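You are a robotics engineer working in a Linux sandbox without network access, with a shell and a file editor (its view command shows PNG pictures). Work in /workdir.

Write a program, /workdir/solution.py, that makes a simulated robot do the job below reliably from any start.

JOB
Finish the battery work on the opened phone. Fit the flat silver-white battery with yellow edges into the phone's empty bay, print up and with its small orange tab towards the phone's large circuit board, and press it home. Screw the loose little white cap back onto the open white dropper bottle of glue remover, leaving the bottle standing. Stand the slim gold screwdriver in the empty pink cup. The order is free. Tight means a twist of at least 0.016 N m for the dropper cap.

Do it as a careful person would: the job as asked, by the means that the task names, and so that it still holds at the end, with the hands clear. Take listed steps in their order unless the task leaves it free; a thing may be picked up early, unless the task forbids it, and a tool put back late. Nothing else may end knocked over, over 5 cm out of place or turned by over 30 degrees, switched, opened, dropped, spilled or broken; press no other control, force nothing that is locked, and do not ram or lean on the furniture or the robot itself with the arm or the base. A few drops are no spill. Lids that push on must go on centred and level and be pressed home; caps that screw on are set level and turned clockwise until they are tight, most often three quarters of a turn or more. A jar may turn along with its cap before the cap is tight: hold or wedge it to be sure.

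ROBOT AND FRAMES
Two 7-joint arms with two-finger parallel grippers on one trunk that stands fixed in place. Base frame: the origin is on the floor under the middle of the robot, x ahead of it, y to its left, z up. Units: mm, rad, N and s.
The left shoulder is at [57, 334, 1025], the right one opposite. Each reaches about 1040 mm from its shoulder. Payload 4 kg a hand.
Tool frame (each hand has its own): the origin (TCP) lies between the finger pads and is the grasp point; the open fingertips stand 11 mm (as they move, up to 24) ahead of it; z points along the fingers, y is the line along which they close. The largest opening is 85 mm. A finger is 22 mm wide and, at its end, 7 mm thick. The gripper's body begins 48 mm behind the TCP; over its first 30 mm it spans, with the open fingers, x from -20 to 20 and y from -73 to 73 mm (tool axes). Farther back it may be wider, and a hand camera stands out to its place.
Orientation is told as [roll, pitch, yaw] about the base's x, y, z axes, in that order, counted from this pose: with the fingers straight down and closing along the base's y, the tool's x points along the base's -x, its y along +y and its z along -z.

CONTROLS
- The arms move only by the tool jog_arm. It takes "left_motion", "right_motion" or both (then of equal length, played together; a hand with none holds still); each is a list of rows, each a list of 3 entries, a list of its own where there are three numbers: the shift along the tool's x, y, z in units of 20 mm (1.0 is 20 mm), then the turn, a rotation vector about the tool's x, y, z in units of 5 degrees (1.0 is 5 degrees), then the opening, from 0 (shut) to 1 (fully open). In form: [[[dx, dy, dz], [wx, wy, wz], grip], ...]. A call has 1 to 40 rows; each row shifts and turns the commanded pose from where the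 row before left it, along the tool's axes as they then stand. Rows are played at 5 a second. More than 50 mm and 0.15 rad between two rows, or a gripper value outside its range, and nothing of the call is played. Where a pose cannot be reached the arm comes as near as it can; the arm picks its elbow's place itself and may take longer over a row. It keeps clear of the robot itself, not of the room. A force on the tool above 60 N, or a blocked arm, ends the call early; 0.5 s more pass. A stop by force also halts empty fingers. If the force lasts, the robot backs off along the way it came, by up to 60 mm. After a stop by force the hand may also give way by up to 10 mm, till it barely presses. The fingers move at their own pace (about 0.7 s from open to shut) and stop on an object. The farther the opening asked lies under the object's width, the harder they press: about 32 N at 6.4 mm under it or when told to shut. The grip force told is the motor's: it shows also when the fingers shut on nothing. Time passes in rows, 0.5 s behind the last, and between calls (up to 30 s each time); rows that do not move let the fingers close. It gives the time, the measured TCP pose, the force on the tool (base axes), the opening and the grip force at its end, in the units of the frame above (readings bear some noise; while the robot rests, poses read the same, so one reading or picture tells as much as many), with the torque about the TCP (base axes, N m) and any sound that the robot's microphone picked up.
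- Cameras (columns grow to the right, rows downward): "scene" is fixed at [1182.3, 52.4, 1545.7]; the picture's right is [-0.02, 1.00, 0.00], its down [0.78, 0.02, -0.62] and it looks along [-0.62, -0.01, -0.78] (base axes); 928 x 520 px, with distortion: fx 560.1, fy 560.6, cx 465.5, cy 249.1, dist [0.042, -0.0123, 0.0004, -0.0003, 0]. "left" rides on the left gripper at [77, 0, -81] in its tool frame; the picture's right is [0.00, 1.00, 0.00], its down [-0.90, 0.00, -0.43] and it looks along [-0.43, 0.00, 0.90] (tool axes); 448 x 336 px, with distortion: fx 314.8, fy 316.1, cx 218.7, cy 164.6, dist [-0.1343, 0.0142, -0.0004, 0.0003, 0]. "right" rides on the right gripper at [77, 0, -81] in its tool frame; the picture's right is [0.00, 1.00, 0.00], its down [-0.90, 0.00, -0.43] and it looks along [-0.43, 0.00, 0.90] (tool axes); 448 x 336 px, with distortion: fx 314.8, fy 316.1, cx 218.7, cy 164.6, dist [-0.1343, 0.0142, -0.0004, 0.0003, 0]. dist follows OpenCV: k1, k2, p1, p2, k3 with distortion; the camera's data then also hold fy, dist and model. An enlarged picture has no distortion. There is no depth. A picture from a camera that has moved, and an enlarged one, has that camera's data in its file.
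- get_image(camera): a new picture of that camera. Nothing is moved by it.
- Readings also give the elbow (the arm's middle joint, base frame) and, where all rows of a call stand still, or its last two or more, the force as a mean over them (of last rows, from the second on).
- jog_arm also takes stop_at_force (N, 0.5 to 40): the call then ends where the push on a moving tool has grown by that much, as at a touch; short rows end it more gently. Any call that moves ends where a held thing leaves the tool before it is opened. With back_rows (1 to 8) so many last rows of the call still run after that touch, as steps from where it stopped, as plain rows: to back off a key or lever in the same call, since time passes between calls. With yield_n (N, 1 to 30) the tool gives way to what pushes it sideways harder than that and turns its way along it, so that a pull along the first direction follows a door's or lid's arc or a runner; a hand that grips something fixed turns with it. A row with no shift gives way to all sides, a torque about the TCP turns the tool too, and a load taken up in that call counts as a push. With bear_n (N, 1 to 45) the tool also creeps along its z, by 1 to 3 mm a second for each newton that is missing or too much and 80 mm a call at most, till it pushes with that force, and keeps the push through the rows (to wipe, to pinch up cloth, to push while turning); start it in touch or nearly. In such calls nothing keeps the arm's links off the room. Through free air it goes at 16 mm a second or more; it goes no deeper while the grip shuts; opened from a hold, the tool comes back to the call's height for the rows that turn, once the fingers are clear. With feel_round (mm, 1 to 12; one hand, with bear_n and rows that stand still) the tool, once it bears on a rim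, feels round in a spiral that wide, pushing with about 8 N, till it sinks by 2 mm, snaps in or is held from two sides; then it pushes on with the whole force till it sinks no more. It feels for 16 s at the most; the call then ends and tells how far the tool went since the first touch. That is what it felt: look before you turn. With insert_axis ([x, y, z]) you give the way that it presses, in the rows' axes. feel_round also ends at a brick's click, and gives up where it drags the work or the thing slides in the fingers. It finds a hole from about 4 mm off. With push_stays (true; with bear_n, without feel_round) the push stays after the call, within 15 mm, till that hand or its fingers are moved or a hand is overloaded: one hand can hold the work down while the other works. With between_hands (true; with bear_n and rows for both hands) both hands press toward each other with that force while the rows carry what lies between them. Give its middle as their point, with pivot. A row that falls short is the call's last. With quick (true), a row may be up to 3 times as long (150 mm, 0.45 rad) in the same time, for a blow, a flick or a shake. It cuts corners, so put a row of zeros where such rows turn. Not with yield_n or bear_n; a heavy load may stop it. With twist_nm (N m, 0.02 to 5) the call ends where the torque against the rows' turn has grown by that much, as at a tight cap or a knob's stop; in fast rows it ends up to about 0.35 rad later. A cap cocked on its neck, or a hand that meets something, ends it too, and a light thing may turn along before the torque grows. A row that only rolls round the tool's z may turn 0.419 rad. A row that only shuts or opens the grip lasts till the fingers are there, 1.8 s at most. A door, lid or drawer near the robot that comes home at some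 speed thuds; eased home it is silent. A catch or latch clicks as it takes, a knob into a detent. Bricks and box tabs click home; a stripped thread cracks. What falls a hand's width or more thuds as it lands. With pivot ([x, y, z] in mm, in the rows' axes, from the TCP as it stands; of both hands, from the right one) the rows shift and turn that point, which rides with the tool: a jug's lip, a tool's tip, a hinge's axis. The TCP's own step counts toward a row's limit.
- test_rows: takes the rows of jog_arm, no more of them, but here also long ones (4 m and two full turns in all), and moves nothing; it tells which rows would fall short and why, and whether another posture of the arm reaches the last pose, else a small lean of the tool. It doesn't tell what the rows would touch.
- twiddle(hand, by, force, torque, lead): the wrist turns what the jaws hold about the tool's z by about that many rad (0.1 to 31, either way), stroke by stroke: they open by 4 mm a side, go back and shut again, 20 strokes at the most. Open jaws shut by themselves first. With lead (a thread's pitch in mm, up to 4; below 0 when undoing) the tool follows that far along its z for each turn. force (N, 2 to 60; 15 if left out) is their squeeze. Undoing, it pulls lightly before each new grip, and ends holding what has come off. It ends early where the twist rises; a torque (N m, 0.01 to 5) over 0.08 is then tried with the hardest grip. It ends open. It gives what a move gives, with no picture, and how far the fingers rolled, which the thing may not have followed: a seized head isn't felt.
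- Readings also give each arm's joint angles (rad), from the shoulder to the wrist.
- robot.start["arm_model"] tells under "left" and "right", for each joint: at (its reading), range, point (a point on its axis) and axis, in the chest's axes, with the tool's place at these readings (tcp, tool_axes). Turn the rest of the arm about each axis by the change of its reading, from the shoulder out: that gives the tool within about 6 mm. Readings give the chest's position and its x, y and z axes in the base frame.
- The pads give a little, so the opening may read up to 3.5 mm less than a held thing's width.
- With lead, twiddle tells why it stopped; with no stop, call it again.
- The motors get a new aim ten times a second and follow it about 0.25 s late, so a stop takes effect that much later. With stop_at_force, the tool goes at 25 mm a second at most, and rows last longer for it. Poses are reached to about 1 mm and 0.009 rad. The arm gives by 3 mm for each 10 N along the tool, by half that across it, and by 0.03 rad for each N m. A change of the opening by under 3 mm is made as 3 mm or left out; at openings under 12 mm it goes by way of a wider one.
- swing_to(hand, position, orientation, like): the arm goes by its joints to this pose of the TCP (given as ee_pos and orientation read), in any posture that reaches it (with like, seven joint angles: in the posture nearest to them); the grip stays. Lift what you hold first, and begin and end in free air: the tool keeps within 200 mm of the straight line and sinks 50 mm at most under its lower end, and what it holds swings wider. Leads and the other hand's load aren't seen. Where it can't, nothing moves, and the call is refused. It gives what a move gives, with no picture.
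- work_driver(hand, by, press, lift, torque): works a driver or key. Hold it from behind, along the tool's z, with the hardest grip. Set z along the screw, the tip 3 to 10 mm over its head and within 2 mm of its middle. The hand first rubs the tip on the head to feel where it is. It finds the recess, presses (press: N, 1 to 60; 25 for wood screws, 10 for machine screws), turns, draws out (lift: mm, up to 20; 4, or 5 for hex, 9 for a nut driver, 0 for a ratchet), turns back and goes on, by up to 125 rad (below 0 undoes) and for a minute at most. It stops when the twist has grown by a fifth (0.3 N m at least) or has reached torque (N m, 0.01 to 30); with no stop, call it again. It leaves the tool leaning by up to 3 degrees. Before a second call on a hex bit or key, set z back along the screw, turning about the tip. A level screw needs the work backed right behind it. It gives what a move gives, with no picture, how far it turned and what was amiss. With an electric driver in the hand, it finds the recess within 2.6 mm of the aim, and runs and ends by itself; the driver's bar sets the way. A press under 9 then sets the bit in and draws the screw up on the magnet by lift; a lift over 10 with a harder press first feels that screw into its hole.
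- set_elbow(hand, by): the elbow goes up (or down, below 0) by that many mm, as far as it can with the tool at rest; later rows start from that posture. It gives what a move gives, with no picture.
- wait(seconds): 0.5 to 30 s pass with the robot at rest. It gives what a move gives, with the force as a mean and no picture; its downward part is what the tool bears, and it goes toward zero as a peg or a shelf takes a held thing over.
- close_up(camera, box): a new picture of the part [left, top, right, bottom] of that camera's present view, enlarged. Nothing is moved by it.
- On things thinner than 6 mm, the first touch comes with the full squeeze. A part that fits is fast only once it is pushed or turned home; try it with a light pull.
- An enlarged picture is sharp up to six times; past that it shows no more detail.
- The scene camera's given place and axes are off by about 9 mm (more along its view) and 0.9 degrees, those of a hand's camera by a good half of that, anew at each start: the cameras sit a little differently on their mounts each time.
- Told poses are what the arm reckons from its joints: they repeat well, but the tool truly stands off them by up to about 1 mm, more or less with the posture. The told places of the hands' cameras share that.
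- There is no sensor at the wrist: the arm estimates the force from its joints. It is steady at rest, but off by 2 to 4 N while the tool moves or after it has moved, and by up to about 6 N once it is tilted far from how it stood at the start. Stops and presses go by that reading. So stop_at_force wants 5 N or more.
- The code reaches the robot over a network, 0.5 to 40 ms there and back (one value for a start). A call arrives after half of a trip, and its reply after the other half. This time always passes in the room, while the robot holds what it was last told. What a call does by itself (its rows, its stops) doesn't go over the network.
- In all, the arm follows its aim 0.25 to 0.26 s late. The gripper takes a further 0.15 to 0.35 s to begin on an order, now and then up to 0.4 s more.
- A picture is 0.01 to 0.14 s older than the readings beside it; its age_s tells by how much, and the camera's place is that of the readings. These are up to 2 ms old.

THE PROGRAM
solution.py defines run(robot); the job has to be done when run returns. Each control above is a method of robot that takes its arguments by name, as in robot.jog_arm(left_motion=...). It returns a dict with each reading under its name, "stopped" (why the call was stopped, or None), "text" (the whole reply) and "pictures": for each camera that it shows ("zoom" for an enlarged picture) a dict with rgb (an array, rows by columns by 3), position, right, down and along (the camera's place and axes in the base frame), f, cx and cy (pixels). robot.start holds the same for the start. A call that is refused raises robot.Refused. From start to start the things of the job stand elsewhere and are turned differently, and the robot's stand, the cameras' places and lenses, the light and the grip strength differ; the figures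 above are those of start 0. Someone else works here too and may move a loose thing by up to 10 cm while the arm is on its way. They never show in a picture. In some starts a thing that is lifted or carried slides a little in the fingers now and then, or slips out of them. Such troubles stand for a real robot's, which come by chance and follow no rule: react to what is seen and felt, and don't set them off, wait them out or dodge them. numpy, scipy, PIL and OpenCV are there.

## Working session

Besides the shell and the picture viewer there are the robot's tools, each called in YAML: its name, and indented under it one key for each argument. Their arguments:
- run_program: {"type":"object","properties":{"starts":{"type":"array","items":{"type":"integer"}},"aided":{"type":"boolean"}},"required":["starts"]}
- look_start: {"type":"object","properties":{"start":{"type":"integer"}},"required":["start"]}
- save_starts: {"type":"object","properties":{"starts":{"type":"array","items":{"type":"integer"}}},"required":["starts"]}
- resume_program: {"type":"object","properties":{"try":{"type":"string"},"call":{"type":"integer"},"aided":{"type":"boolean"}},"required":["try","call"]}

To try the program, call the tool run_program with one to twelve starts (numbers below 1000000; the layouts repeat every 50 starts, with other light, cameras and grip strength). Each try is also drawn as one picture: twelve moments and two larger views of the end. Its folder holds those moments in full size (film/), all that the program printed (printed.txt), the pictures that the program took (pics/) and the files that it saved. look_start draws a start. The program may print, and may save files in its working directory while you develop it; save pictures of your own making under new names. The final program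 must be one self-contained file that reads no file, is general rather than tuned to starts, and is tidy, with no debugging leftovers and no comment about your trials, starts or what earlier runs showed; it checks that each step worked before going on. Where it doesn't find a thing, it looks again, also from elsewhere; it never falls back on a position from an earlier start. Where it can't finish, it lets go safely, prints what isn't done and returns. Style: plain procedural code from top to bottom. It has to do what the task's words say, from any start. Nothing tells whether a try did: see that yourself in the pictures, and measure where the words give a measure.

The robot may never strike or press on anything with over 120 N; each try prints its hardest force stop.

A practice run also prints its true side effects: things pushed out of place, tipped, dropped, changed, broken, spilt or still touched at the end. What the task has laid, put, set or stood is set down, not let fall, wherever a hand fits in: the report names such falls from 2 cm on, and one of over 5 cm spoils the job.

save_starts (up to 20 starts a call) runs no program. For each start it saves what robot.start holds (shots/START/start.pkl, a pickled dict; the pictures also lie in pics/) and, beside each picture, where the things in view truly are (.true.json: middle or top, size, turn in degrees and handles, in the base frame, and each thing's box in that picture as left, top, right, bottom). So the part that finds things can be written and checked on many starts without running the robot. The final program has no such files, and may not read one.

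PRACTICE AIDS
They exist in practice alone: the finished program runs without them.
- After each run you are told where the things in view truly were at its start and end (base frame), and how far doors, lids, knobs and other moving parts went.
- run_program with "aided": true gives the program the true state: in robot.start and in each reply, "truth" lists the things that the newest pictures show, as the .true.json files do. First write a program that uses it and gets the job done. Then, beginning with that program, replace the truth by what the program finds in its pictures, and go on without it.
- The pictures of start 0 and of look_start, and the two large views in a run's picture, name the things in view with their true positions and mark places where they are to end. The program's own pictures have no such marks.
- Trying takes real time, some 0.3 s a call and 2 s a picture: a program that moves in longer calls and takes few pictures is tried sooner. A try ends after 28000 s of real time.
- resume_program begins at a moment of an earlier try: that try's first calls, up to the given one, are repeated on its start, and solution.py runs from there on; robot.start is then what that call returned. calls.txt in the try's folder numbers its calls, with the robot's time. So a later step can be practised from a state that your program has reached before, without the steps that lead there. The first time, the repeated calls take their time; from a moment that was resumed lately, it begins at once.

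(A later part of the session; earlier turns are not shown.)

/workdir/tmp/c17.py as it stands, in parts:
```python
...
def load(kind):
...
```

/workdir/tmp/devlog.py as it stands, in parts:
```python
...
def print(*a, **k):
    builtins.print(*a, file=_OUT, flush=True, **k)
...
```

View /workdir/tmp/v.png

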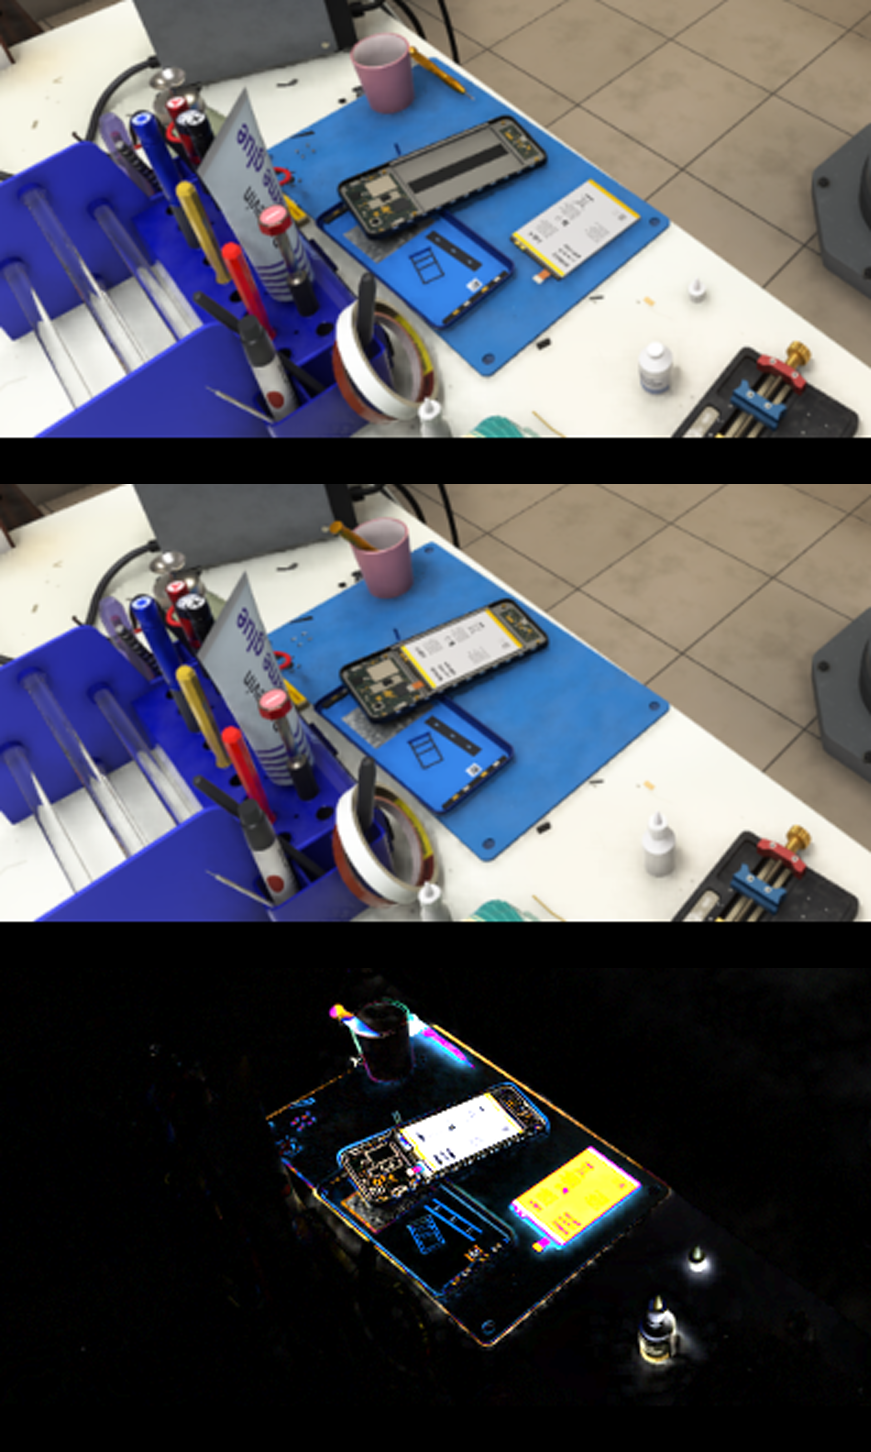

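```bash
cd /workdir && cat > tmp/mat1.py <<'E'
import cv2,numpy as np,glob,sys,os
# how far the mat's near edges and screws corner moved in the film frames
for r in sys.argv[1:]:
    fs=sorted(glob.glob(f'runs/{r}/film/*.png'))
    ims=[cv2.imread(f) for f in fs]
    h,w=ims[0].shape[:2]
    tiles=[]
    for f,im in zip(fs,ims):
        d=np.clip(cv2.absdiff(ims[0],im).astype(int)*4,0,255).astype(np.uint8)[int(h*.45):h,int(w*.12):int(w*.55)]
        d=cv2.resize(d,None,fx=1.3,fy=1.3); cv2.putText(d,os.path.basename(f),(2,12),0,0.45,(0,255,0)); tiles.append(d)
    cv2.imwrite('tmp/v.png',np.vstack([np.hstack(tiles[i:i+4]) for i in (0,4,8)]))
E
python tmp/mat1.py 051_start57; sed -n '/pick_driver/,$p' runs/051_start57/out.txt | head -20; python - <<'E'
import pickle,numpy as np
L=pickle.load(open('/workdir/runs/051_start57/log.pkl','rb'))
for i,e in enumerate(L): print(i,e['clock'],e['call'],e['tag'][-50:],None if e['at'] is None else np.round(e['at']))
E
```

```text
  > pick_driver  t 422.6 call 275
    feel -2.2 True went [ 1.8  1.3 -8.5] heel [ 824.8 -210.9  762.7] F [-2.4, 0.3, 2.0]
    width 10.8 tool ([ 820.3 -203.2  786.9] E[167.8  -8.1  91. ]) low 759.1 N 40.9 [-2.8, 0.1, 4.0]
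  pick_driver  -> ([46.41 -0.   27.94] E[ -57.2  -75.7 -121.8]) t 438.0
  TRUTH driver [824.0, -154.0, 838.0] -2.0 90 t 438.0
  > stand_driver  t 439.3 call 286
      TRUTH driver [881.0, -158.0, 892.0] 126.0 8 t 439.3
    fit held_driver 1 ([ 881.87 -158.95  890.65] E[178.6   8.6  -0.4] 0.68) #61
      best cup ([ 876.3  -160.25  761.74] E[-0.2  0.  -0. ] 0.92) #62
    still_there cup -> True t 443.3
    TRUTH driver [887.0, -158.0, 819.0] 124.0 24 t 443.3
    TRUTH driver [887.0, -158.0, 813.0] 110.0 31 t 446.0
  stand_driver  -> True t 450.3
    best cup ([ 876.18 -160.13  761.81] E[-0.1  0.  -0. ] 0.91) #63
    best driver ([ 889.14 -158.99  805.46] E[ 178.9  -33.  -170. ] 0.91) #63
  driver_in_cup  -> True t 464.9
put_driver_away  -> True t 464.9
END 471.5 calls 300 pics 64 real 792
   phone [899.0, -36.0, 772.0] -98.0 4
   bottle [909.0, 230.0, 779.0] -82.0 0
0 16.9 7 survey:scene None
1 18.9 9 survey:scene None
2 21.8 11 survey:scene None
3 23.6 13 survey:scene None
4 25.9 15 survey:scene None
5 28.1 17 survey:scene None
6 30.7 19 survey:scene None
7 33.1 21 locate:phone [901.  23. 768.]
8 35.9 23 locate:phone/confirm:phone [892. -38. 768.]
9 38.0 25 locate:phone/confirm:phone [892. -38. 768.]
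10 40.6 27 locate:cup [901.  23. 794.]
11 42.7 29 locate:cup [897. 166. 791.]
12 45.7 31 locate:cup [ 905. -119.  794.]
13 48.0 33 locate:cup/confirm:cup [ 875. -160.  794.]
14 49.9 35 locate:cup/confirm:cup [ 875. -160.  794.]
15 58.0 39 locate:bottle [842. 217. 780.]
16 59.8 41 locate:bottle/confirm:bottle [907. 230. 780.]
17 61.8 43 locate:bottle/confirm:bottle [907. 230. 780.]
18 63.8 45 locate:cap [842. 217. 769.]
19 65.1 47 locate:cap/confirm:cap [840. 199. 769.]
20 67.0 49 locate:cap/confirm:cap [840. 199. 769.]
21 74.5 53 fit_battery/locate:battery [842. 217. 763.]
22 76.5 55 fit_battery/locate:battery [845. 119. 766.]
23 78.1 57 fit_battery/locate:battery/confirm:battery [860.  84. 766.]
24 80.1 59 fit_battery/locate:battery/confirm:battery [860.  84. 766.]
25 82.6 61 fit_battery/see_phone [890. -36. 767.]
26 84.7 63 ery/carry_battery/pick_battery/still_there:battery [860.  84. 766.]
27 102.8 75 fit_battery/carry_battery/lay_battery [921. -40. 784.]
28 123.1 91 fit_battery/locate:battery/confirm:battery [886. -34. 777.]
29 125.3 93 fit_battery/locate:battery/confirm:battery [886. -34. 777.]
30 127.4 95 fit_battery/see_phone [888. -35. 768.]
31 129.1 97 fit_battery/press_battery/still_there:battery [886. -36. 774.]
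32 147.3 106 fit_battery/locate:battery/confirm:battery [886. -35. 777.]
33 149.3 108 fit_battery/locate:battery/confirm:battery [886. -35. 777.]
34 152.1 110 fit_battery/see_phone [889. -35. 769.]
35 168.7 114 close_bottle/locate:bottle/confirm:bottle [913. 229. 780.]
36 170.7 116 close_bottle/locate:bottle/confirm:bottle [913. 229. 780.]
37 172.6 118 close_bottle/locate:cap/confirm:cap [841. 199. 769.]
38 174.5 120 close_bottle/locate:cap/confirm:cap [841. 199. 769.]
39 176.5 122 close_bottle/carry_cap/pick_cap/still_there:cap [840. 199. 769.]
40 197.9 140 close_bottle/carry_cap/set_cap_on [877. 218. 815.]
41 197.9 141 ose_bottle/carry_cap/set_cap_on/still_there:bottle [913. 230. 780.]
42 217.2 153 close_bottle/tighten_cap/screw_cap [912. 230. 808.]
43 229.6 160 close_bottle/tighten_cap/screw_cap [912. 230. 808.]
44 243.7 169 close_bottle/tighten_cap/screw_cap [912. 230. 808.]
45 256.4 176 close_bottle/tighten_cap/screw_cap [911. 230. 808.]
46 274.3 188 close_bottle/tighten_cap/screw_cap [912. 230. 808.]
47 292.2 200 close_bottle/tighten_cap/screw_cap [913. 230. 808.]
48 309.4 211 close_bottle/tighten_cap/screw_cap [912. 230. 808.]
49 332.3 225 close_bottle/tighten_cap/cap_height [912. 230. 791.]
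50 338.0 228 close_bottle/tighten_cap/screw_cap [913. 230. 808.]
51 355.5 239 close_bottle/tighten_cap/screw_cap [911. 230. 808.]
52 369.9 247 close_bottle/tighten_cap/screw_cap [911. 230. 808.]
53 387.2 256 close_bottle/tighten_cap/cap_height [909. 231. 791.]
54 403.9 261 put_driver_away/locate:cup/confirm:cup [ 875. -161.  794.]
55 406.0 263 put_driver_away/locate:cup/confirm:cup [ 875. -161.  794.]
56 408.0 265 put_driver_away/locate:driver [ 905. -119.  767.]
57 410.6 267 put_driver_away/locate:driver/confirm:driver [ 825. -153.  767.]
58 412.9 269 put_driver_away/locate:driver/confirm:driver [ 825. -153.  767.]
59 422.6 274 put_driver_away/still_there:driver [ 825. -153.  766.]
60 422.6 275 put_driver_away/still_there:cup [ 875. -160.  794.]
61 443.3 288 put_driver_away/stand_driver [ 882. -159.  892.]
62 443.3 289 put_driver_away/stand_driver/still_there:cup [ 875. -160.  794.]
63 464.9 298 put_driver_away/driver_in_cup [ 876. -160.  817.]
```

View /workdir/tmp/v.png

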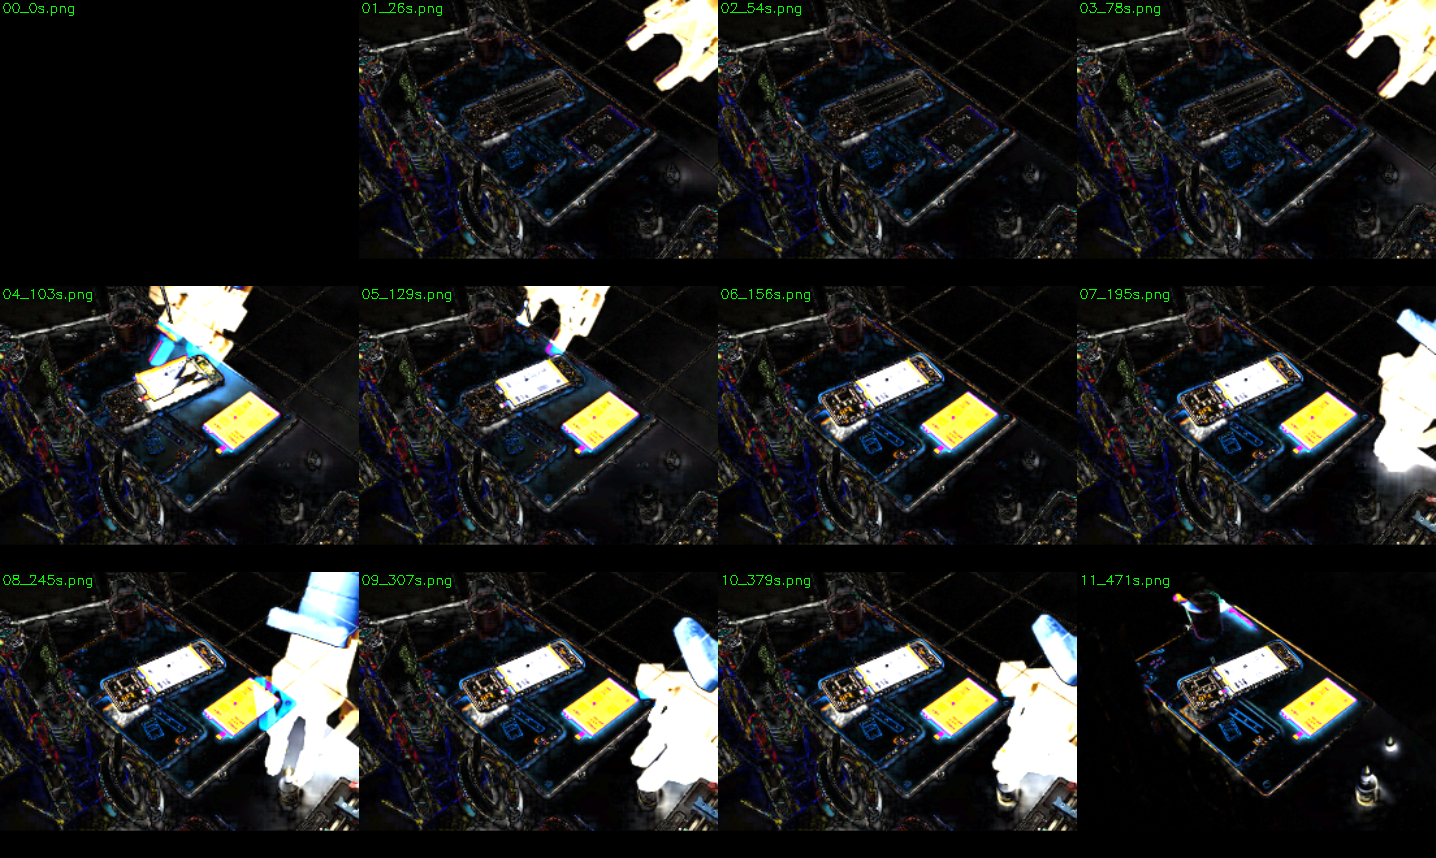

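```bash
cd /workdir && cat > tmp/scr.py <<'E'
import pickle,numpy as np,cv2,sys,math
exec(open('/workdir/src/a_geometry.py').read()); exec(open('/workdir/src/b_hand.py').read()); exec(open('/workdir/src/c_camera.py').read())
L=pickle.load(open(f'/workdir/runs/{sys.argv[1]}/log.pkl','rb'))
tiles=[]
for i in map(int,sys.argv[2:]):
    e=L[i]; v=e['view']; im=v['rgb'][...,::-1].copy(); im=cv2.resize(im,(640,480)); cv2.putText(im,f"{i} t={e['clock']}",(4,16),0,0.6,(0,255,0),2); tiles.append(im)
while len(tiles)%2: tiles.append(np.zeros_like(tiles[0]))
cv2.imwrite('/workdir/tmp/v.png',np.vstack([np.hstack(tiles[i:i+2]) for i in range(0,len(tiles),2)]))
E
python tmp/scr.py 051_start57 12 56 54 60 62 63; grep -n "" runs/051_start57/calls.txt | sed -n '272,292p' | cut -c1-260
```

```text
272:272 421.3 s jog_arm
273:273 422.6 s jog_arm
274:274 422.6 s close_up
275:275 422.8 s close_up
276:276 424.8 s jog_arm
277:277 425.7 s jog_arm
278:278 426.6 s jog_arm
279:279 427.6 s jog_arm
280:280 428.5 s jog_arm
281:281 429.4 s jog_arm
282:282 433.4 s jog_arm
283:283 435.2 s jog_arm
284:284 435.9 s jog_arm
285:285 438.0 s jog_arm
286:286 439.3 s jog_arm
287:287 443.3 s jog_arm
288:288 443.3 s close_up
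289:289 443.4 s close_up
290:290 446.0 s jog_arm
291:291 447.9 s jog_arm
292:292 450.3 s jog_arm
```

View /workdir/tmp/v.png

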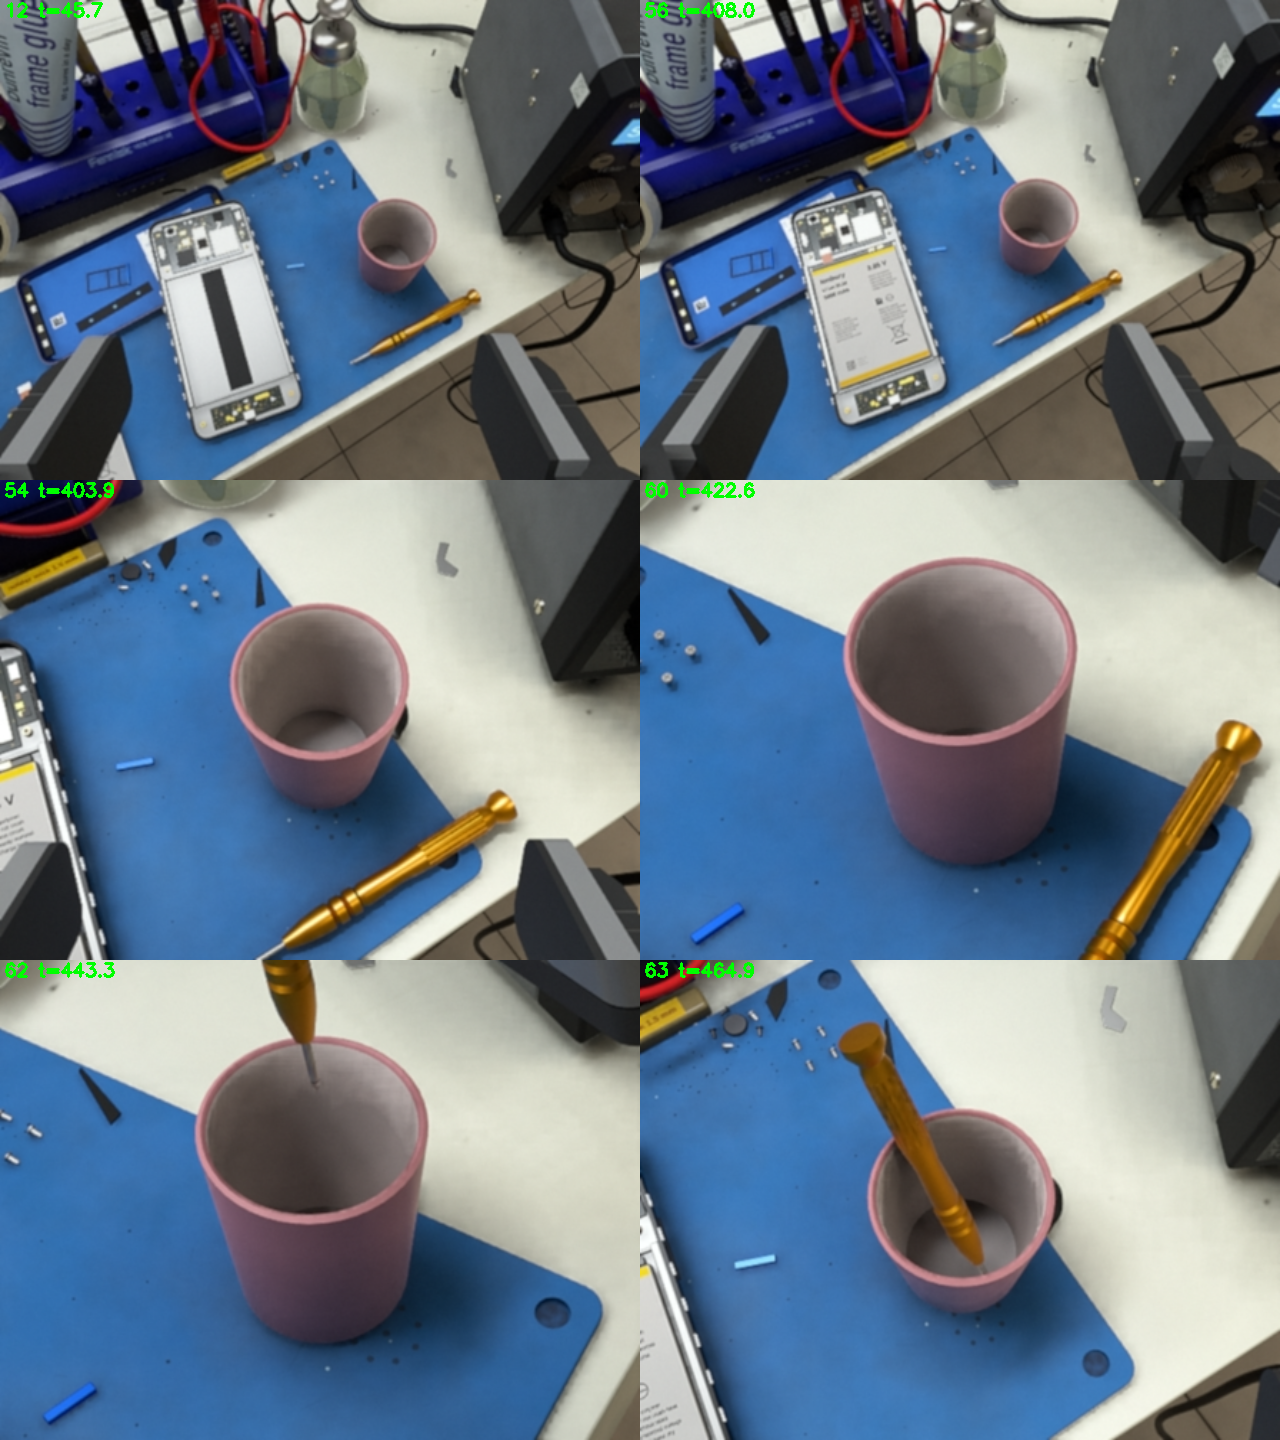

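```bash
cd /workdir && grep -n "fallen" runs/051_start65/out.txt | tail -22 | cut -c1-150; for d in tmp/src_ctx7 tmp/src_ctx8a tmp/src_ctx9a; do echo $d; grep -h -A9 "^def pick_driver" $d/*.py; done; grep -h -B3 "pick_driver  ->" runs/04[4-9]_*/out.txt runs/05*/out.txt | grep -E "feel|width|pick_driver  ->" | sed -E 's/ +/ /g' | cut -c1-130
```

```text
245:    tile fallen_cap ([ 822.13 -201.35  768.68] E[178.1  89.8 -87.9] 0.46) #120
246:      best fallen_cap ([ 823.22 -202.34  765.72] E[  3.8  89.8 100.9] 0.33) #121
247:      best fallen_cap ([ 825.92 -202.36  765.63] E[-1.5 89.9 91.6] 0.37) #122
248:    confirm fallen cap -> False t 456.8
249:    tile fallen_cap ([1018.34 -190.55  768.71] E[-178.3   89.8  133.2] 0.35) #123
250:    tile fallen_cap ([848.85 -53.91 768.71] E[-179.5   89.6  164.5] 0.36) #124
251:    tile fallen_cap ([941.03 -11.94 779.34] E[  1.9  89.4 -17. ] 0.31) #125
252:    tile fallen_cap ([840.76   5.32 768.64] E[  0.3  89.2 -90.3] 0.42) #126
253:      best fallen_cap ([831.47   8.13 779.37] E[  1.4  89.5 -91.5] 0.40) #127
254:      best fallen_cap ([833.02  12.5  779.4 ] E[  0.1  89.5 -90.1] 0.38) #128
255:    confirm fallen cap -> False t 470.8
256:    tile fallen_cap ([977.97 -15.59 768.75] E[  1.8  89.8 178.1] 0.38) #129
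257:      best fallen_cap ([972.06 -12.13 779.38] E[176.6  89.8  78.7] 0.43) #130
258:      best fallen_cap ([972.51 -10.69 779.49] E[  -1.7   90.  -103.3] 0.41) #131
259:    confirm fallen cap -> False t 477.1
260:    tile fallen_cap ([807.25 129.56 768.68] E[-179.7   89.9  164.6] 0.24) #132
261:    tile fallen_cap ([980.13  85.33 768.55] E[-177.8   89.9   12.6] 0.29) #133
262:    tile fallen_cap ([839.68 259.77 765.67] E[179.7  89.8 -14.7] 0.54) #134
263:      best fallen_cap ([839.09 259.82 765.66] E[179.  90. -14.] 0.57) #135
264:      best fallen_cap ([839.47 259.51 765.61] E[178.6  89.9 -13.4] 0.57) #136
265:    confirm fallen cap -> True t 488.1
266:  locate fallen cap -> True t 488.1
tmp/src_ctx7
def pick_driver(robot, p, R):
    """Takes the screwdriver at a grip's pose, with the finger ends on the bench; gives its pose in the hand, or None."""
    if not settle(robot, "right", p - 11 * R[:, 2], R, 12) or feel(robot, "right", R[:, 2], 11) < -6:
        return None
    shift(robot, "right", -2 * UP, rest=0)
    set_fingers(robot, "right", 0)
    place, turn = in_hand("right", *THINGS["driver"])
    return (place * [1, 0, 1], turn) if 5 < width("right") < 14 else None


tmp/src_ctx8a
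def pick_driver(robot, p, R):
    """Takes the screwdriver at a grip's pose, with the finger ends on the bench; gives its pose in the hand, or None."""
    if not settle(robot, "right", p - 11 * R[:, 2], R, 12) or feel(robot, "right", R[:, 2], 11) < -6:
        return None
    shift(robot, "right", -2 * UP, rest=0)
    set_fingers(robot, "right", 0)
    place, turn = in_hand("right", *THINGS["driver"])
    return (place * [1, 0, 1], turn) if 5 < width("right") < 14 else None


tmp/src_ctx9a
def pick_driver(robot, p, R):
    """Takes the screwdriver at a grip's pose, with the finger ends on the bench; gives its pose in the hand, or None."""
    if not settle(robot, "right", p - 11 * R[:, 2], R, 12) or feel(robot, "right", R[:, 2], 11) < -6:
        return None
    shift(robot, "right", -2 * UP, rest=0)
    set_fingers(robot, "right", 0)
    place, turn = in_hand("right", *THINGS["driver"])
    return (place * [1, 0, 1], turn) if 5 < width("right") < 14 else None


 feel -0.0 True went [ 1.6 0.2 -10.9] heel [ 774.1 -162.4 761.4] F [-1.2, -1.2, 1.3]
 width 10.9 tool ([ 772. -152.8 785.9] E[173.8 -3.6 89.8]) low 759.6 N 26.7 [-2.3, -1.4, 2.3]
 pick_driver -> ([49.08 -0. 22.92] E[ -64.5 -83.2 -115.1]) t 443.0
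 feel 1.2 True went [ 1.2 0.9 -12.1] heel [ 724.3 -212.2 760.1] F [-0.7, -2.5, -1.0]
 width 10.5 tool ([ 723. -202.7 785. ] E[177. -4. 89.6]) low 759.2 N 34.5 [-1.3, -1.8, 1.7]
 pick_driver -> ([48.27 -0. 22.22] E[ -41.6 -85.6 -138. ]) t 467.2
 feel -0.3 True went [ 2.1 0.3 -10.5] heel [ 824.3 -262.8 762.1] F [-0.4, 0.1, 2.9]
 width 11.2 tool ([ 819. -253.3 786.3] E[168.3 -4.2 90.1]) low 759.0 N 34.5 [-2.6, -0.1, 5.4]
 pick_driver -> ([49.16 0. 23.93] E[ -72.9 -77.8 -106.6]) t 463.1
 feel 0.4 True went [ 1.1 0.7 -11.3] heel [ 773.9 -213.9 761.1] F [-0.3, 1.2, 1.2]
 width 10.8 tool ([ 771.7 -204.4 785.6] E[174.3 -4. 89.8]) low 759.3 N 27.9 [-1.0, 0.9, 2.6]
 pick_driver -> ([48.42 -0. 22.79] E[ -58.8 -83.4 -120.7]) t 476.9
 feel 2.2 True went [ 1. 0.5 -13.2] heel [ 724.6 -262.3 760.3] F [0.1, 0.6, 1.9]
 width 10.6 tool ([ 723.2 -252.8 785.3] E[177. -3.7 89.7]) low 759.5 N 29.1 [-1.0, 0.0, 3.1]
 pick_driver -> ([48.32 -0. 21.49] E[ -43.6 -85.6 -136. ]) t 467.3
 feel -1.3 True went [ 1.8 0.3 -9.5] heel [ 824.6 -264. 762.9] F [0.1, -3.4, -0.3]
 width 10.8 tool ([ 819.7 -254.5 786.6] E[168. -3.8 90.4]) low 759.4 N 32.0 [-0.6, -3.0, 1.2]
 pick_driver -> ([48.89 0. 24.2 ] E[ -74.1 -77.6 -105.1]) t 433.6
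 feel -4.2 True went [ 2.1 1.7 -6.3] heel [ 827.4 -213.7 767.4] F [-1.7, -0.6, 1.5]
 pick_driver -> None t 553.6
 feel -4.9 True went [ 2.9 0.1 -5.4] heel [ 829.9 -215.9 770. ] F [-3.2, -1.1, 1.9]
 width 6.1 tool ([ 814.7 -209.1 792.2] E[158.6 9.4 126.6]) low 764.3 N 32.8 [-3.8, 0.5, 6.7]
 pick_driver -> ([-22.49 -0. 31.58] E[-118.4 -66.4 -64.4]) t 593.3
 feel -4.5 True went [ 2.8 0.4 -5.9] heel [ 831.3 -214.8 770.1] F [-3.0, -1.5, 1.5]
 pick_driver -> None t 629.3
 feel -5.4 True went [ 3. 0.7 -4.8] heel [ 835.8 -213.5 770.6] F [-1.8, -1.3, 0.8]
 pick_driver -> None t 691.0
 feel -4.9 True went [ 3.2 0.6 -5.3] heel [ 831.6 -220.3 770.4] F [-1.2, -2.3, 1.4]
 pick_driver -> None t 566.2
 feel -5.3 True went [ 2.8 0.6 -5. ] heel [ 834.4 -218.7 770.5] F [-3.5, -0.7, -0.8]
 pick_driver -> None t 600.5
 width 8.8 tool ([ 820.8 -213.5 789.9] E[158.4 9.5 127.3]) low 761.5 N 34.5 [-1.8, -0.1, 4.6]
 pick_driver -> ([-17.72 -0. 28.48] E[-116.7 -66.4 -65. ]) t 634.8
 feel -0.2 True went [ 2.7 0.7 -10.4] heel [ 828.6 -266.6 762.1] F [-0.6, 0.3, 1.2]
 width 11.2 tool ([ 823.1 -257.4 786.2] E[168.1 -4. 91.4]) low 758.9 N 34.8 [-1.8, 0.5, 3.4]
 pick_driver -> ([48.4 -0. 23.62] E[ -74.1 -77.7 -105.3]) t 683.6
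 feel -0.1 True went [ 0.6 0.4 -10.9] heel [ 774. -212.1 761.5] F [2.0, -1.6, 0.8]
 width 10.8 tool ([ 771.5 -202.7 786.1] E[173.8 -3.9 90. ]) low 759.7 N 42.1 [0.7, -1.8, 3.6]
 pick_driver -> ([48.66 0. 23.13] E[ -61.1 -83. -118.3]) t 470.2
 feel 2.4 True went [ 0.2 -0.7 -13.4] heel [ 724.4 -264.3 761.4] F [1.0, 0.4, 2.2]
 width 10.8 tool ([ 724.6 -251.5 785. ] E[179.9 3.9 89.3]) low 759.8 N 25.9 [-0.2, 0.6, 3.4]
 pick_driver -> ([50.41 -0. 14.5 ] E[-178.5 -85.3 -1.4]) t 428.3
 feel 0.3 True went [ 2.4 0.7 -11. ] heel [ 825.8 -261.9 762.1] F [0.2, -1.4, 2.8]
 width 11.2 tool ([ 820.6 -252.4 785.8] E[167.8 -4. 90.4]) low 758.5 N 43.8 [-0.1, -1.8, 4.5]
 pick_driver -> ([48.22 -0. 22.95] E[ -73.8 -77.3 -105.8]) t 423.7
 feel -0.3 True went [ 1.7 0.5 -10.6] heel [ 723.5 -213.1 761.1] F [-0.9, 1.0, 0.0]
 width 10.9 tool ([ 720.9 -203.6 785.5] E[173.8 -3.7 89.9]) low 759.1 N 43.1 [-1.9, 0.7, 3.4]
 pick_driver -> ([49.21 0. 23.88] E[ -62.6 -83.1 -117.1]) t 426.4
 feel 1.5 True went [ 1.6 1.3 -12.3] heel [ 775.8 -262.3 760.5] F [0.5, 0.0, 0.9]
 width 10.8 tool ([ 773.1 -253.1 785.1] E[174. -4.3 90.4]) low 758.7 N 24.1 [-1.4, -0.3, 3.3]
 pick_driver -> ([48.18 0. 22.14] E[ -57.1 -82.9 -121.9]) t 417.4
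 feel 0.8 True went [ 0.8 0.7 -11.8] heel [ 774.4 -212.9 761.1] F [-1.3, -1.2, 1.2]
 width 10.8 tool ([ 772.3 -203.6 785.6] E[174.3 -4.1 90.2]) low 759.3 N 28.9 [-2.3, -1.2, 4.1]
 pick_driver -> ([48.36 -0. 22.81] E[ -57.6 -83.3 -121.7]) t 412.9
 feel -0.1 True went [ 0.5 0.1 -10.9] heel [ 723.1 -212.3 760.5] F [0.6, 0.2, 2.9]
 width 10.7 tool ([ 721.7 -202.8 785.4] E[176.8 -3.8 89.4]) low 759.6 N 34.3 [-0.4, -0.1, 4.7]
 pick_driver -> ([48.91 0. 23.37] E[ -46.7 -85.6 -133. ]) t 395.1
 feel 2.4 True went [ 1.6 1. -13.3] heel [ 775. -211.2 760.2] F [0.6, 0.1, 0.0]
 width 10.9 tool ([ 772.5 -201.8 784.8] E[173.9 -4.1 90.5]) low 758.4 N 26.1 [-0.6, 0.5, 2.8]
 pick_driver -> ([48.11 -0. 21.39] E[ -59.9 -83. -119.7]) t 528.3
 feel -1.4 True went [ 2.1 0.1 -9.4] heel [ 825. -262.3 763.5] F [-0.9, -1.1, 0.8]
 width 10.8 tool ([ 820.5 -252.7 786.7] E[168.3 -3.8 89.6]) low 759.5 N 40.7 [-1.3, -0.7, 3.5]
 pick_driver -> ([48.73 -0. 23.37] E[ -74.5 -77.9 -105.4]) t 466.9
 feel 1.0 True went [ 1.9 0.6 -11.9] heel [ 774.9 -164.2 761.1] F [-1.1, 0.8, 0.1]
 width 10.8 tool ([ 772.6 -154.7 785.6] E[173.8 -4. 89.4]) low 759.2 N 32.0 [-0.9, 0.8, 2.8]
 pick_driver -> ([48.66 -0. 22. ] E[ -60.1 -82.9 -119.9]) t 412.0
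 feel -2.2 True went [ 1.8 1.3 -8.5] heel [ 824.8 -210.9 762.7] F [-2.4, 0.3, 2.0]
 width 10.8 tool ([ 820.3 -203.2 786.9] E[167.8 -8.1 91. ]) low 759.1 N 40.9 [-2.8, 0.1, 4.0]
 pick_driver -> ([46.41 -0. 27.94] E[ -57.2 -75.7 -121.8]) t 438.0
 feel -0.6 True went [ 0.6 0.4 -10.4] heel [ 774. -162.4 762.2] F [-1.0, -1.6, 0.5]
 width 10.8 tool ([ 771. -152.7 786.5] E[174.1 -3.9 89.9]) low 760.2 N 39.8 [-2.6, -2.2, 3.9]
 pick_driver -> ([48.52 0. 23.22] E[ -61.4 -83.3 -118.3]) t 449.4
 feel -0.5 True went [ 1.4 1.5 -10.3] heel [ 773.9 -263.5 761.3] F [-0.3, -0.6, 0.5]
 width 10.8 tool ([ 771.3 -254.3 785.9] E[173.8 -4.4 90.3]) low 759.4 N 35.3 [-0.8, -0.8, 3.6]
 pick_driver -> ([48.11 0. 23.73] E[ -56.6 -82.7 -122.5]) t 432.9
 feel 0.2 True went [ 1. 0.8 -11.1] heel [ 774.6 -161.9 761.3] F [0.6, 0.1, 2.8]
 width 10.9 tool ([ 772.3 -152.4 785.8] E[173.9 -4. 89.9]) low 759.4 N 36.8 [-0.3, -0.4, 5.3]
 pick_driver -> ([48.59 -0. 23.02] E[ -59.7 -83. -120.3]) t 421.3
 feel 0.3 True went [ 1.2 0.7 -11.2] heel [ 774.3 -213.2 761.3] F [0.1, -0.8, 0.5]
 width 10.9 tool ([ 771.8 -203.6 785.8] E[173.6 -3.6 90.3]) low 759.4 N 27.6 [-1.0, -1.1, 3.0]
 pick_driver -> ([48.85 -0. 22.44] E[ -64.4 -83. -114.7]) t 429.9
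 feel -1.2 True went [ 1.7 1.1 -9.6] heel [ 824.8 -211.5 762.7] F [1.6, 0.1, 2.2]
 width 10.8 tool ([ 819.5 -203.8 787. ] E[167.8 -8. 91.7]) low 759.2 N 23.7 [0.2, 0.0, 4.1]
 pick_driver -> ([46.97 0. 28.06] E[ -56.8 -75.8 -121.7]) t 528.3
```

```bash
cd /workdir && python tmp/scr.py 051_start65 134 135 136 1; ls tmp/t_*.py; cat tmp/t_capdrop.py; ls tmp/*.py | wc -l; grep -l "ways_to_right_cap" tmp/*.py
```

```text
tmp/t_body.py
tmp/t_capdrop.py
tmp/t_drop.py
tmp/t_drv.py
tmp/t_drv2.py
tmp/t_hold.py
tmp/t_home.py
tmp/t_lay.py
tmp/t_loc.py
tmp/t_mat.py
tmp/t_mu.py
tmp/t_right.py
tmp/t_roll.py
tmp/t_slide.py
tmp/t_twist.py


# ---- test harness: lets go on purpose during carries, to exercise the recovery
import random
class Dropper:
    def __init__(s, robot):
        s.r = robot; s.start = robot.start; s.Refused = robot.Refused; s.left = None
    def __getattr__(s, name): return getattr(s.r, name)
    def jog_arm(s, **k):
        key = [a for a in k if a.endswith('_motion')][0]; rows = k[key]
        for i, row in enumerate(rows if s.left is not None else []):
            s.left -= 20 * norm(row[0])
            if s.left < 0:
                s.left = None; w = (width(key[:-7]) + 9) / 85; still = [[0, 0, 0], [0, 0, 0]]
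                i = max(0, i - 2)
                tail = (rows[i:i + 4] + [still + [0]] * 4)[:4]
                s.r.jog_arm(**{key: rows[:i] + [r[:2] + [w] for r in tail] + [still + [w]] * 2})
                r = s.r.jog_arm(**{key: [still + [rows[0][2]]] * 5})
                print('DROPPED at', r[key[:-7] + '_ee_pos'])
                return dict(r, stopped='dropped')
        return s.r.jog_arm(**k)


def run(robot):
    robot = Dropper(robot); keep(robot.start); survey(robot)
    for gap in (45, 30, 14, 9, 6, 4):
        if not (locate(robot, "bottle") and locate(robot, "cap")): break
        grip = pick_cap(robot); foot, tilt = grip
        THINGS.pop('cap'); R = stroke_ends(tilt)[0][1]
        ARMS['x'] = shift(robot, "left", 47 * UP, 12, 1)
        travel(robot, 'left', THINGS['bottle'][0] + yawed(heading_of(R[:, 2]) + random.uniform(-30, 30)) @ [-gap, 0, 47] - R @ foot, R, 15)
        set_fingers(robot, 'left', 24); back_off(robot, 'left'); look(robot)
        print('DROP', gap, C('cap') - C('bottle'), DEV['seen']['cap'], DEV['seen']['bottle']['tilt'])
        if DEV['seen']['cap']['tilt'] > 10:
            for aside, tilt in SIDES:
                face(robot, C('cap'), 200, aside, tilt); look(robot, C('cap'), 50)
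            look(robot, C('cap') + [20, 20, 0], 137)
            print(DEV['seen']['cap'])
            break
88
tmp/c10.py
tmp/t_right.py
```

View /workdir/tmp/v.png

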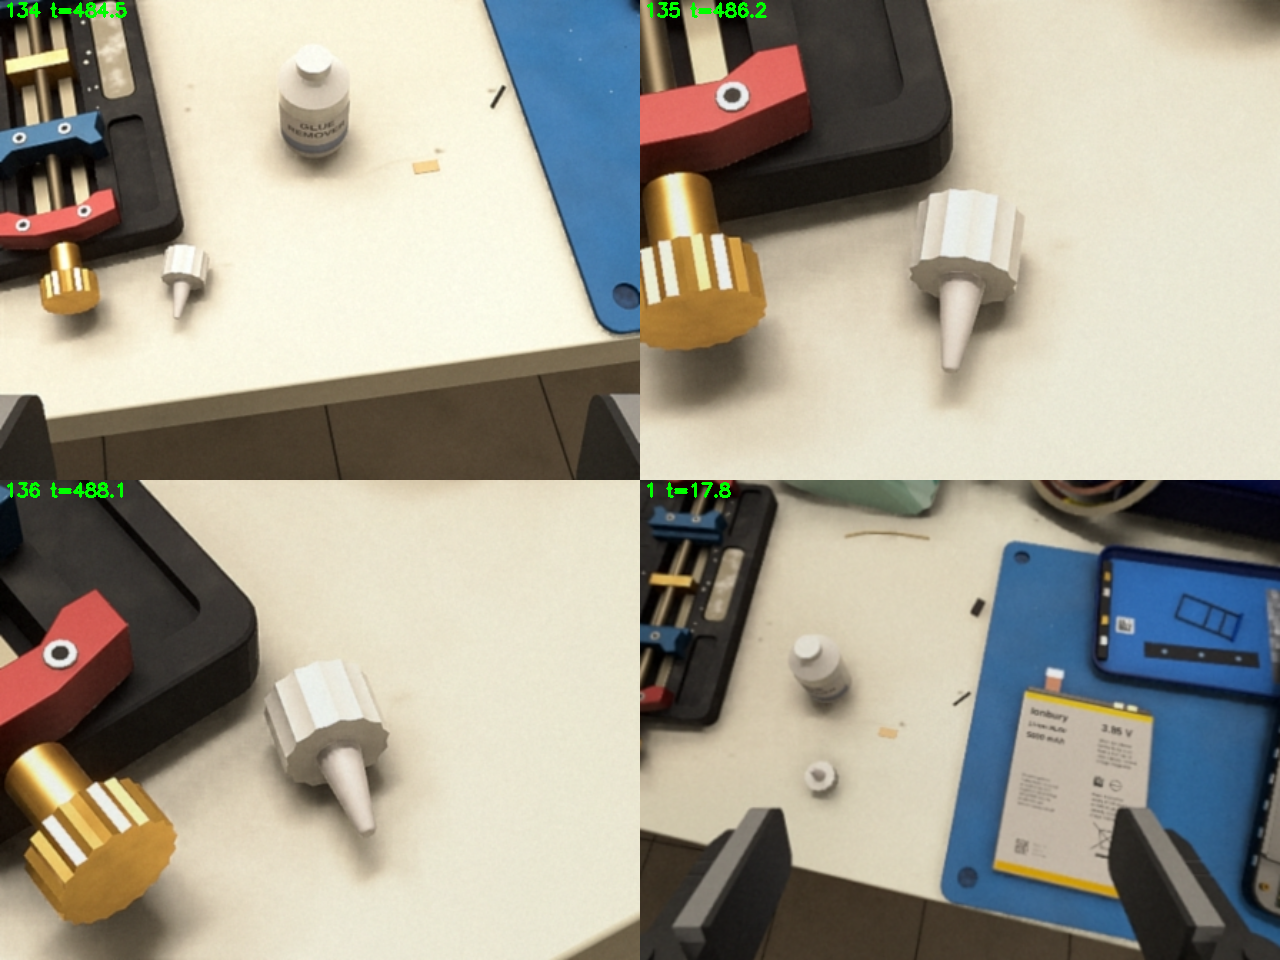

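```bash
cd /workdir && cat tmp/c10.py; cat tmp/t_right.py; cat tmp/base.py | head -40; grep -h -o "board holder middle[^;]*" runs/*/printed.txt 2>/dev/null | sort | uniq -c; python - <<'E'
import json,glob
seen=set()
for f in sorted(glob.glob('shots/*/pics/*.true.json')):
    d=json.load(open(f)); d=d if isinstance(d,list) else d.get('things',d.get('truth',[]))
    ph=[t for t in d if t['name']=='opened phone']
    for t in d:
        if any(k in t['name'] for k in('holder','clamp')) and ph:
            o=[a-b for a,b in zip(ph[0]['centre'],[851,-37,772])]
            key=(t['name'],tuple(round(a-b) for a,b in zip(t['centre'],o)))
            if key not in seen: seen.add(key); print(key,{k:v for k,v in t.items() if k not in('name','centre','box')})
E
```

```text
from off import *
for f in ('i_cap',): exec(open('/workdir/src/%s.py'%f).read())
import random
random.seed(1)
for ox in (-50,0,50):
  THINGS.clear(); THINGS['mat']=np.array([851.+ox,-24,762.5]),yawed(2)
  THINGS['phone']=on_mat(-12,-11,6.5),yawed(-9)
  res=[]
  for n in range(60):
    THINGS['bottle']=resting('bottle',on_mat(random.uniform(-60,43),random.uniform(185,260))),np.eye(3)
    spot=resting('cap',on_mat(-61,224))
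    if norm(spot-THINGS['bottle'][0])<30: continue
    while True:
        p=resting('fallen cap',(spot+THINGS['bottle'][0])/2+[random.gauss(-10,35),random.gauss(0,35),0])
        if clearance(p[None],obstacles())>7 and p[0]>755+ox+8: break
    h=random.uniform(-180,180)
    THINGS['fallen cap']=p,yawed(h)@rot([0,math.pi/2,0])
    t=time.time(); way=roomiest('left',ways_to_right_cap([spot]),22,obstacles(),4); t=time.time()-t
    if not way: print('none',(p-THINGS['mat'][0]).round(),round(h),'d',round(norm(flat(p-SHOULDERS['left']))),'clr',round(clearance(p[None],obstacles())),'%.1f'%t); res.append((99,0,0,t)); continue
    (a,A),(b,B)=way
    d=slope_of(B@A.T@THINGS['fallen cap'][1])
    un=lean(outward('left',p)-25,60)
    poses=poses_through([(a+20*UP,A),(a+20*UP,un),(at_height(b,a[2]+20),B)])
    low=min((hand_points(13)@R.T+q)[:,2].min() for q,R in poses)-floor_at(p)
    low0=(hand_points(22)@A.T+a)[:,2].min()-floor_at(p)
    res.append((d,low,low0,t))
  res=np.array(res); print(ox,len(res),'delta',np.sort(res[:,0]).round()); ok=res[:,0]<99; print('low',res[ok,1].min(),'low0',res[ok,2].min(),res[ok,2].max(),'t',res[:,3].max())

import random
def run(robot):
    keep(robot.start); survey(robot); spots = []; n = 0
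    locate(robot, 'phone')
    for _ in range(12):
        if n >= 4: break
        if not locate(robot, "bottle"): break
        look(robot)
        if not spots or DEV['seen']['cap']['tilt'] < 10:
            if not locate(robot, 'cap'): break
            spots = spots or [THINGS['cap'][0]]
            grip = pick_cap(robot)
            if not grip: back_off(robot, 'left'); continue
            foot, tilt = grip
            THINGS.pop('cap'); R = stroke_ends(tilt)[0][1]
            shift(robot, "left", 30 * UP, 12, 1)
            p = spots[0] + [random.uniform(0, 25), random.uniform(-30, 10), 16]
            h = random.choice([-1, 1]) * random.uniform(0, 50) - 10
            for roll in (0, 90, 175):
                R = lean(-10 if roll < 100 else h, 35, roll if h < -10 else -roll)
                travel(robot, 'left', p + 15 * UP - R @ foot, R, 15)
            move(robot, 'left', p - R @ foot, R, 15)
            set_fingers(robot, 'left', 26); back_off(robot, 'left'); look(robot); move(robot, 'left', tool_pose('left')[0], lean(-10, 35, 90 if h < -10 else -90)); go_home(robot, 'left')
            print('DROP', DEV['seen']['cap'])
        else:
            THINGS.pop('cap', None); n += 1
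            if not locate(robot, 'fallen cap'): break
            way = roomiest("left", ways_to_right_cap(spots), 22, obstacles(), 4)
            if not way: break
            print('WAY', THINGS['fallen cap'][0], heading_of(THINGS['fallen cap'][1][:, 2]), 'along', 90 - math.degrees(math.acos(way[0][1][:, 2] @ THINGS['fallen cap'][1][:, 2])), 'across', math.degrees(math.asin(way[0][1][2, 1])))
            right_cap(robot, way); back_off(robot, 'left'); look(robot)
            print('RIGHTED', DEV['seen']['cap'], THINGS.get('cap', [0])[0])
import math
import pickle
import numpy as np
import cv2
from scipy.spatial.transform import Rotation as Rot
from scipy.optimize import least_squares

R0 = np.diag([-1.0, 1.0, -1.0])
UP = np.array([0.0, 0.0, 1.0])
def unit(v):
    v = np.asarray(v, float)
    return v / np.linalg.norm(v)
def rot(v):
    return Rot.from_rotvec(v).as_matrix()
def rotvec(R):
    return Rot.from_matrix(R).as_rotvec()
def from_rpy(o):
    return Rot.from_euler('xyz', o).as_matrix() @ R0
def to_rpy(R):
    return [float(a) for a in Rot.from_matrix(R @ R0).as_euler('xyz')]
def lean(heading, tilt, roll=0.0):
    """fingers lean by tilt (deg) towards heading (deg), camera on top"""
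    h, t = math.radians(heading), math.radians(tilt)
    return rot([0, 0, h]) @ rot([0, -t, 0]) @ np.diag([1.0, -1.0, -1.0]) @ rot([0, 0, math.radians(roll)])
S = {}
def note(r):
    S['last'] = r
    return r
def pose(h):
    r = S['last']
    return np.array(r[h + '_ee_pos'], float), from_rpy(r[h + '_orientation'])
def rows_between(p0, Ra, p1, Rb, grip, step=25.0, turn=0.12):
    w = rotvec(Ra.T @ Rb)
    n = max(1, int(math.ceil(max(np.linalg.norm(p1 - p0) / step, np.linalg.norm(w) / turn))))
    rows = []
    for i in range(n):
        Ri = Ra @ rot(w * i / n)
        rows.append([list(Ri.T @ (p1 - p0) / n / 20.0), list(np.degrees(w / n) / 5.0), grip])
    return rows
CMD = {}
('near clamp screw', (786, 293, 772)) {'handles': [[783.0, 293.0, 772.0]], 'moves': 'turns', 'axis': [0.99, 0.13, 0.0], 'pivot': [798.0, 295.0, 772.0], 'now': -0.0, 'shut_open': [-3240.0, 3240.0]}
('near holder jaw', (834, 299, 776)) {'moves': 'slides', 'axis': [0.99, 0.13, 0.0], 'now': 0.0, 'shut_open': [-18.0, 18.0]}
('near holder jaw', (834, 300, 776)) {'moves': 'slides', 'axis': [0.99, 0.13, 0.0], 'now': 0.0, 'shut_open': [-18.0, 18.0]}
('board holder', (867, 315, 770)) {'size': [95.0, 143.0, 20.0], 'yaw': -83.0, 'tilt': 0, 'foot_top_z': [760.0, 780.0]}
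('far holder jaw', (903, 308, 776)) {'moves': 'slides', 'axis': [-0.99, -0.13, 0.0], 'now': 0.0, 'shut_open': [-18.0, 18.0]}
('board holder', (868, 315, 770)) {'size': [95.0, 143.0, 20.0], 'yaw': -83.0, 'tilt': 0, 'foot_top_z': [760.0, 780.0]}
```

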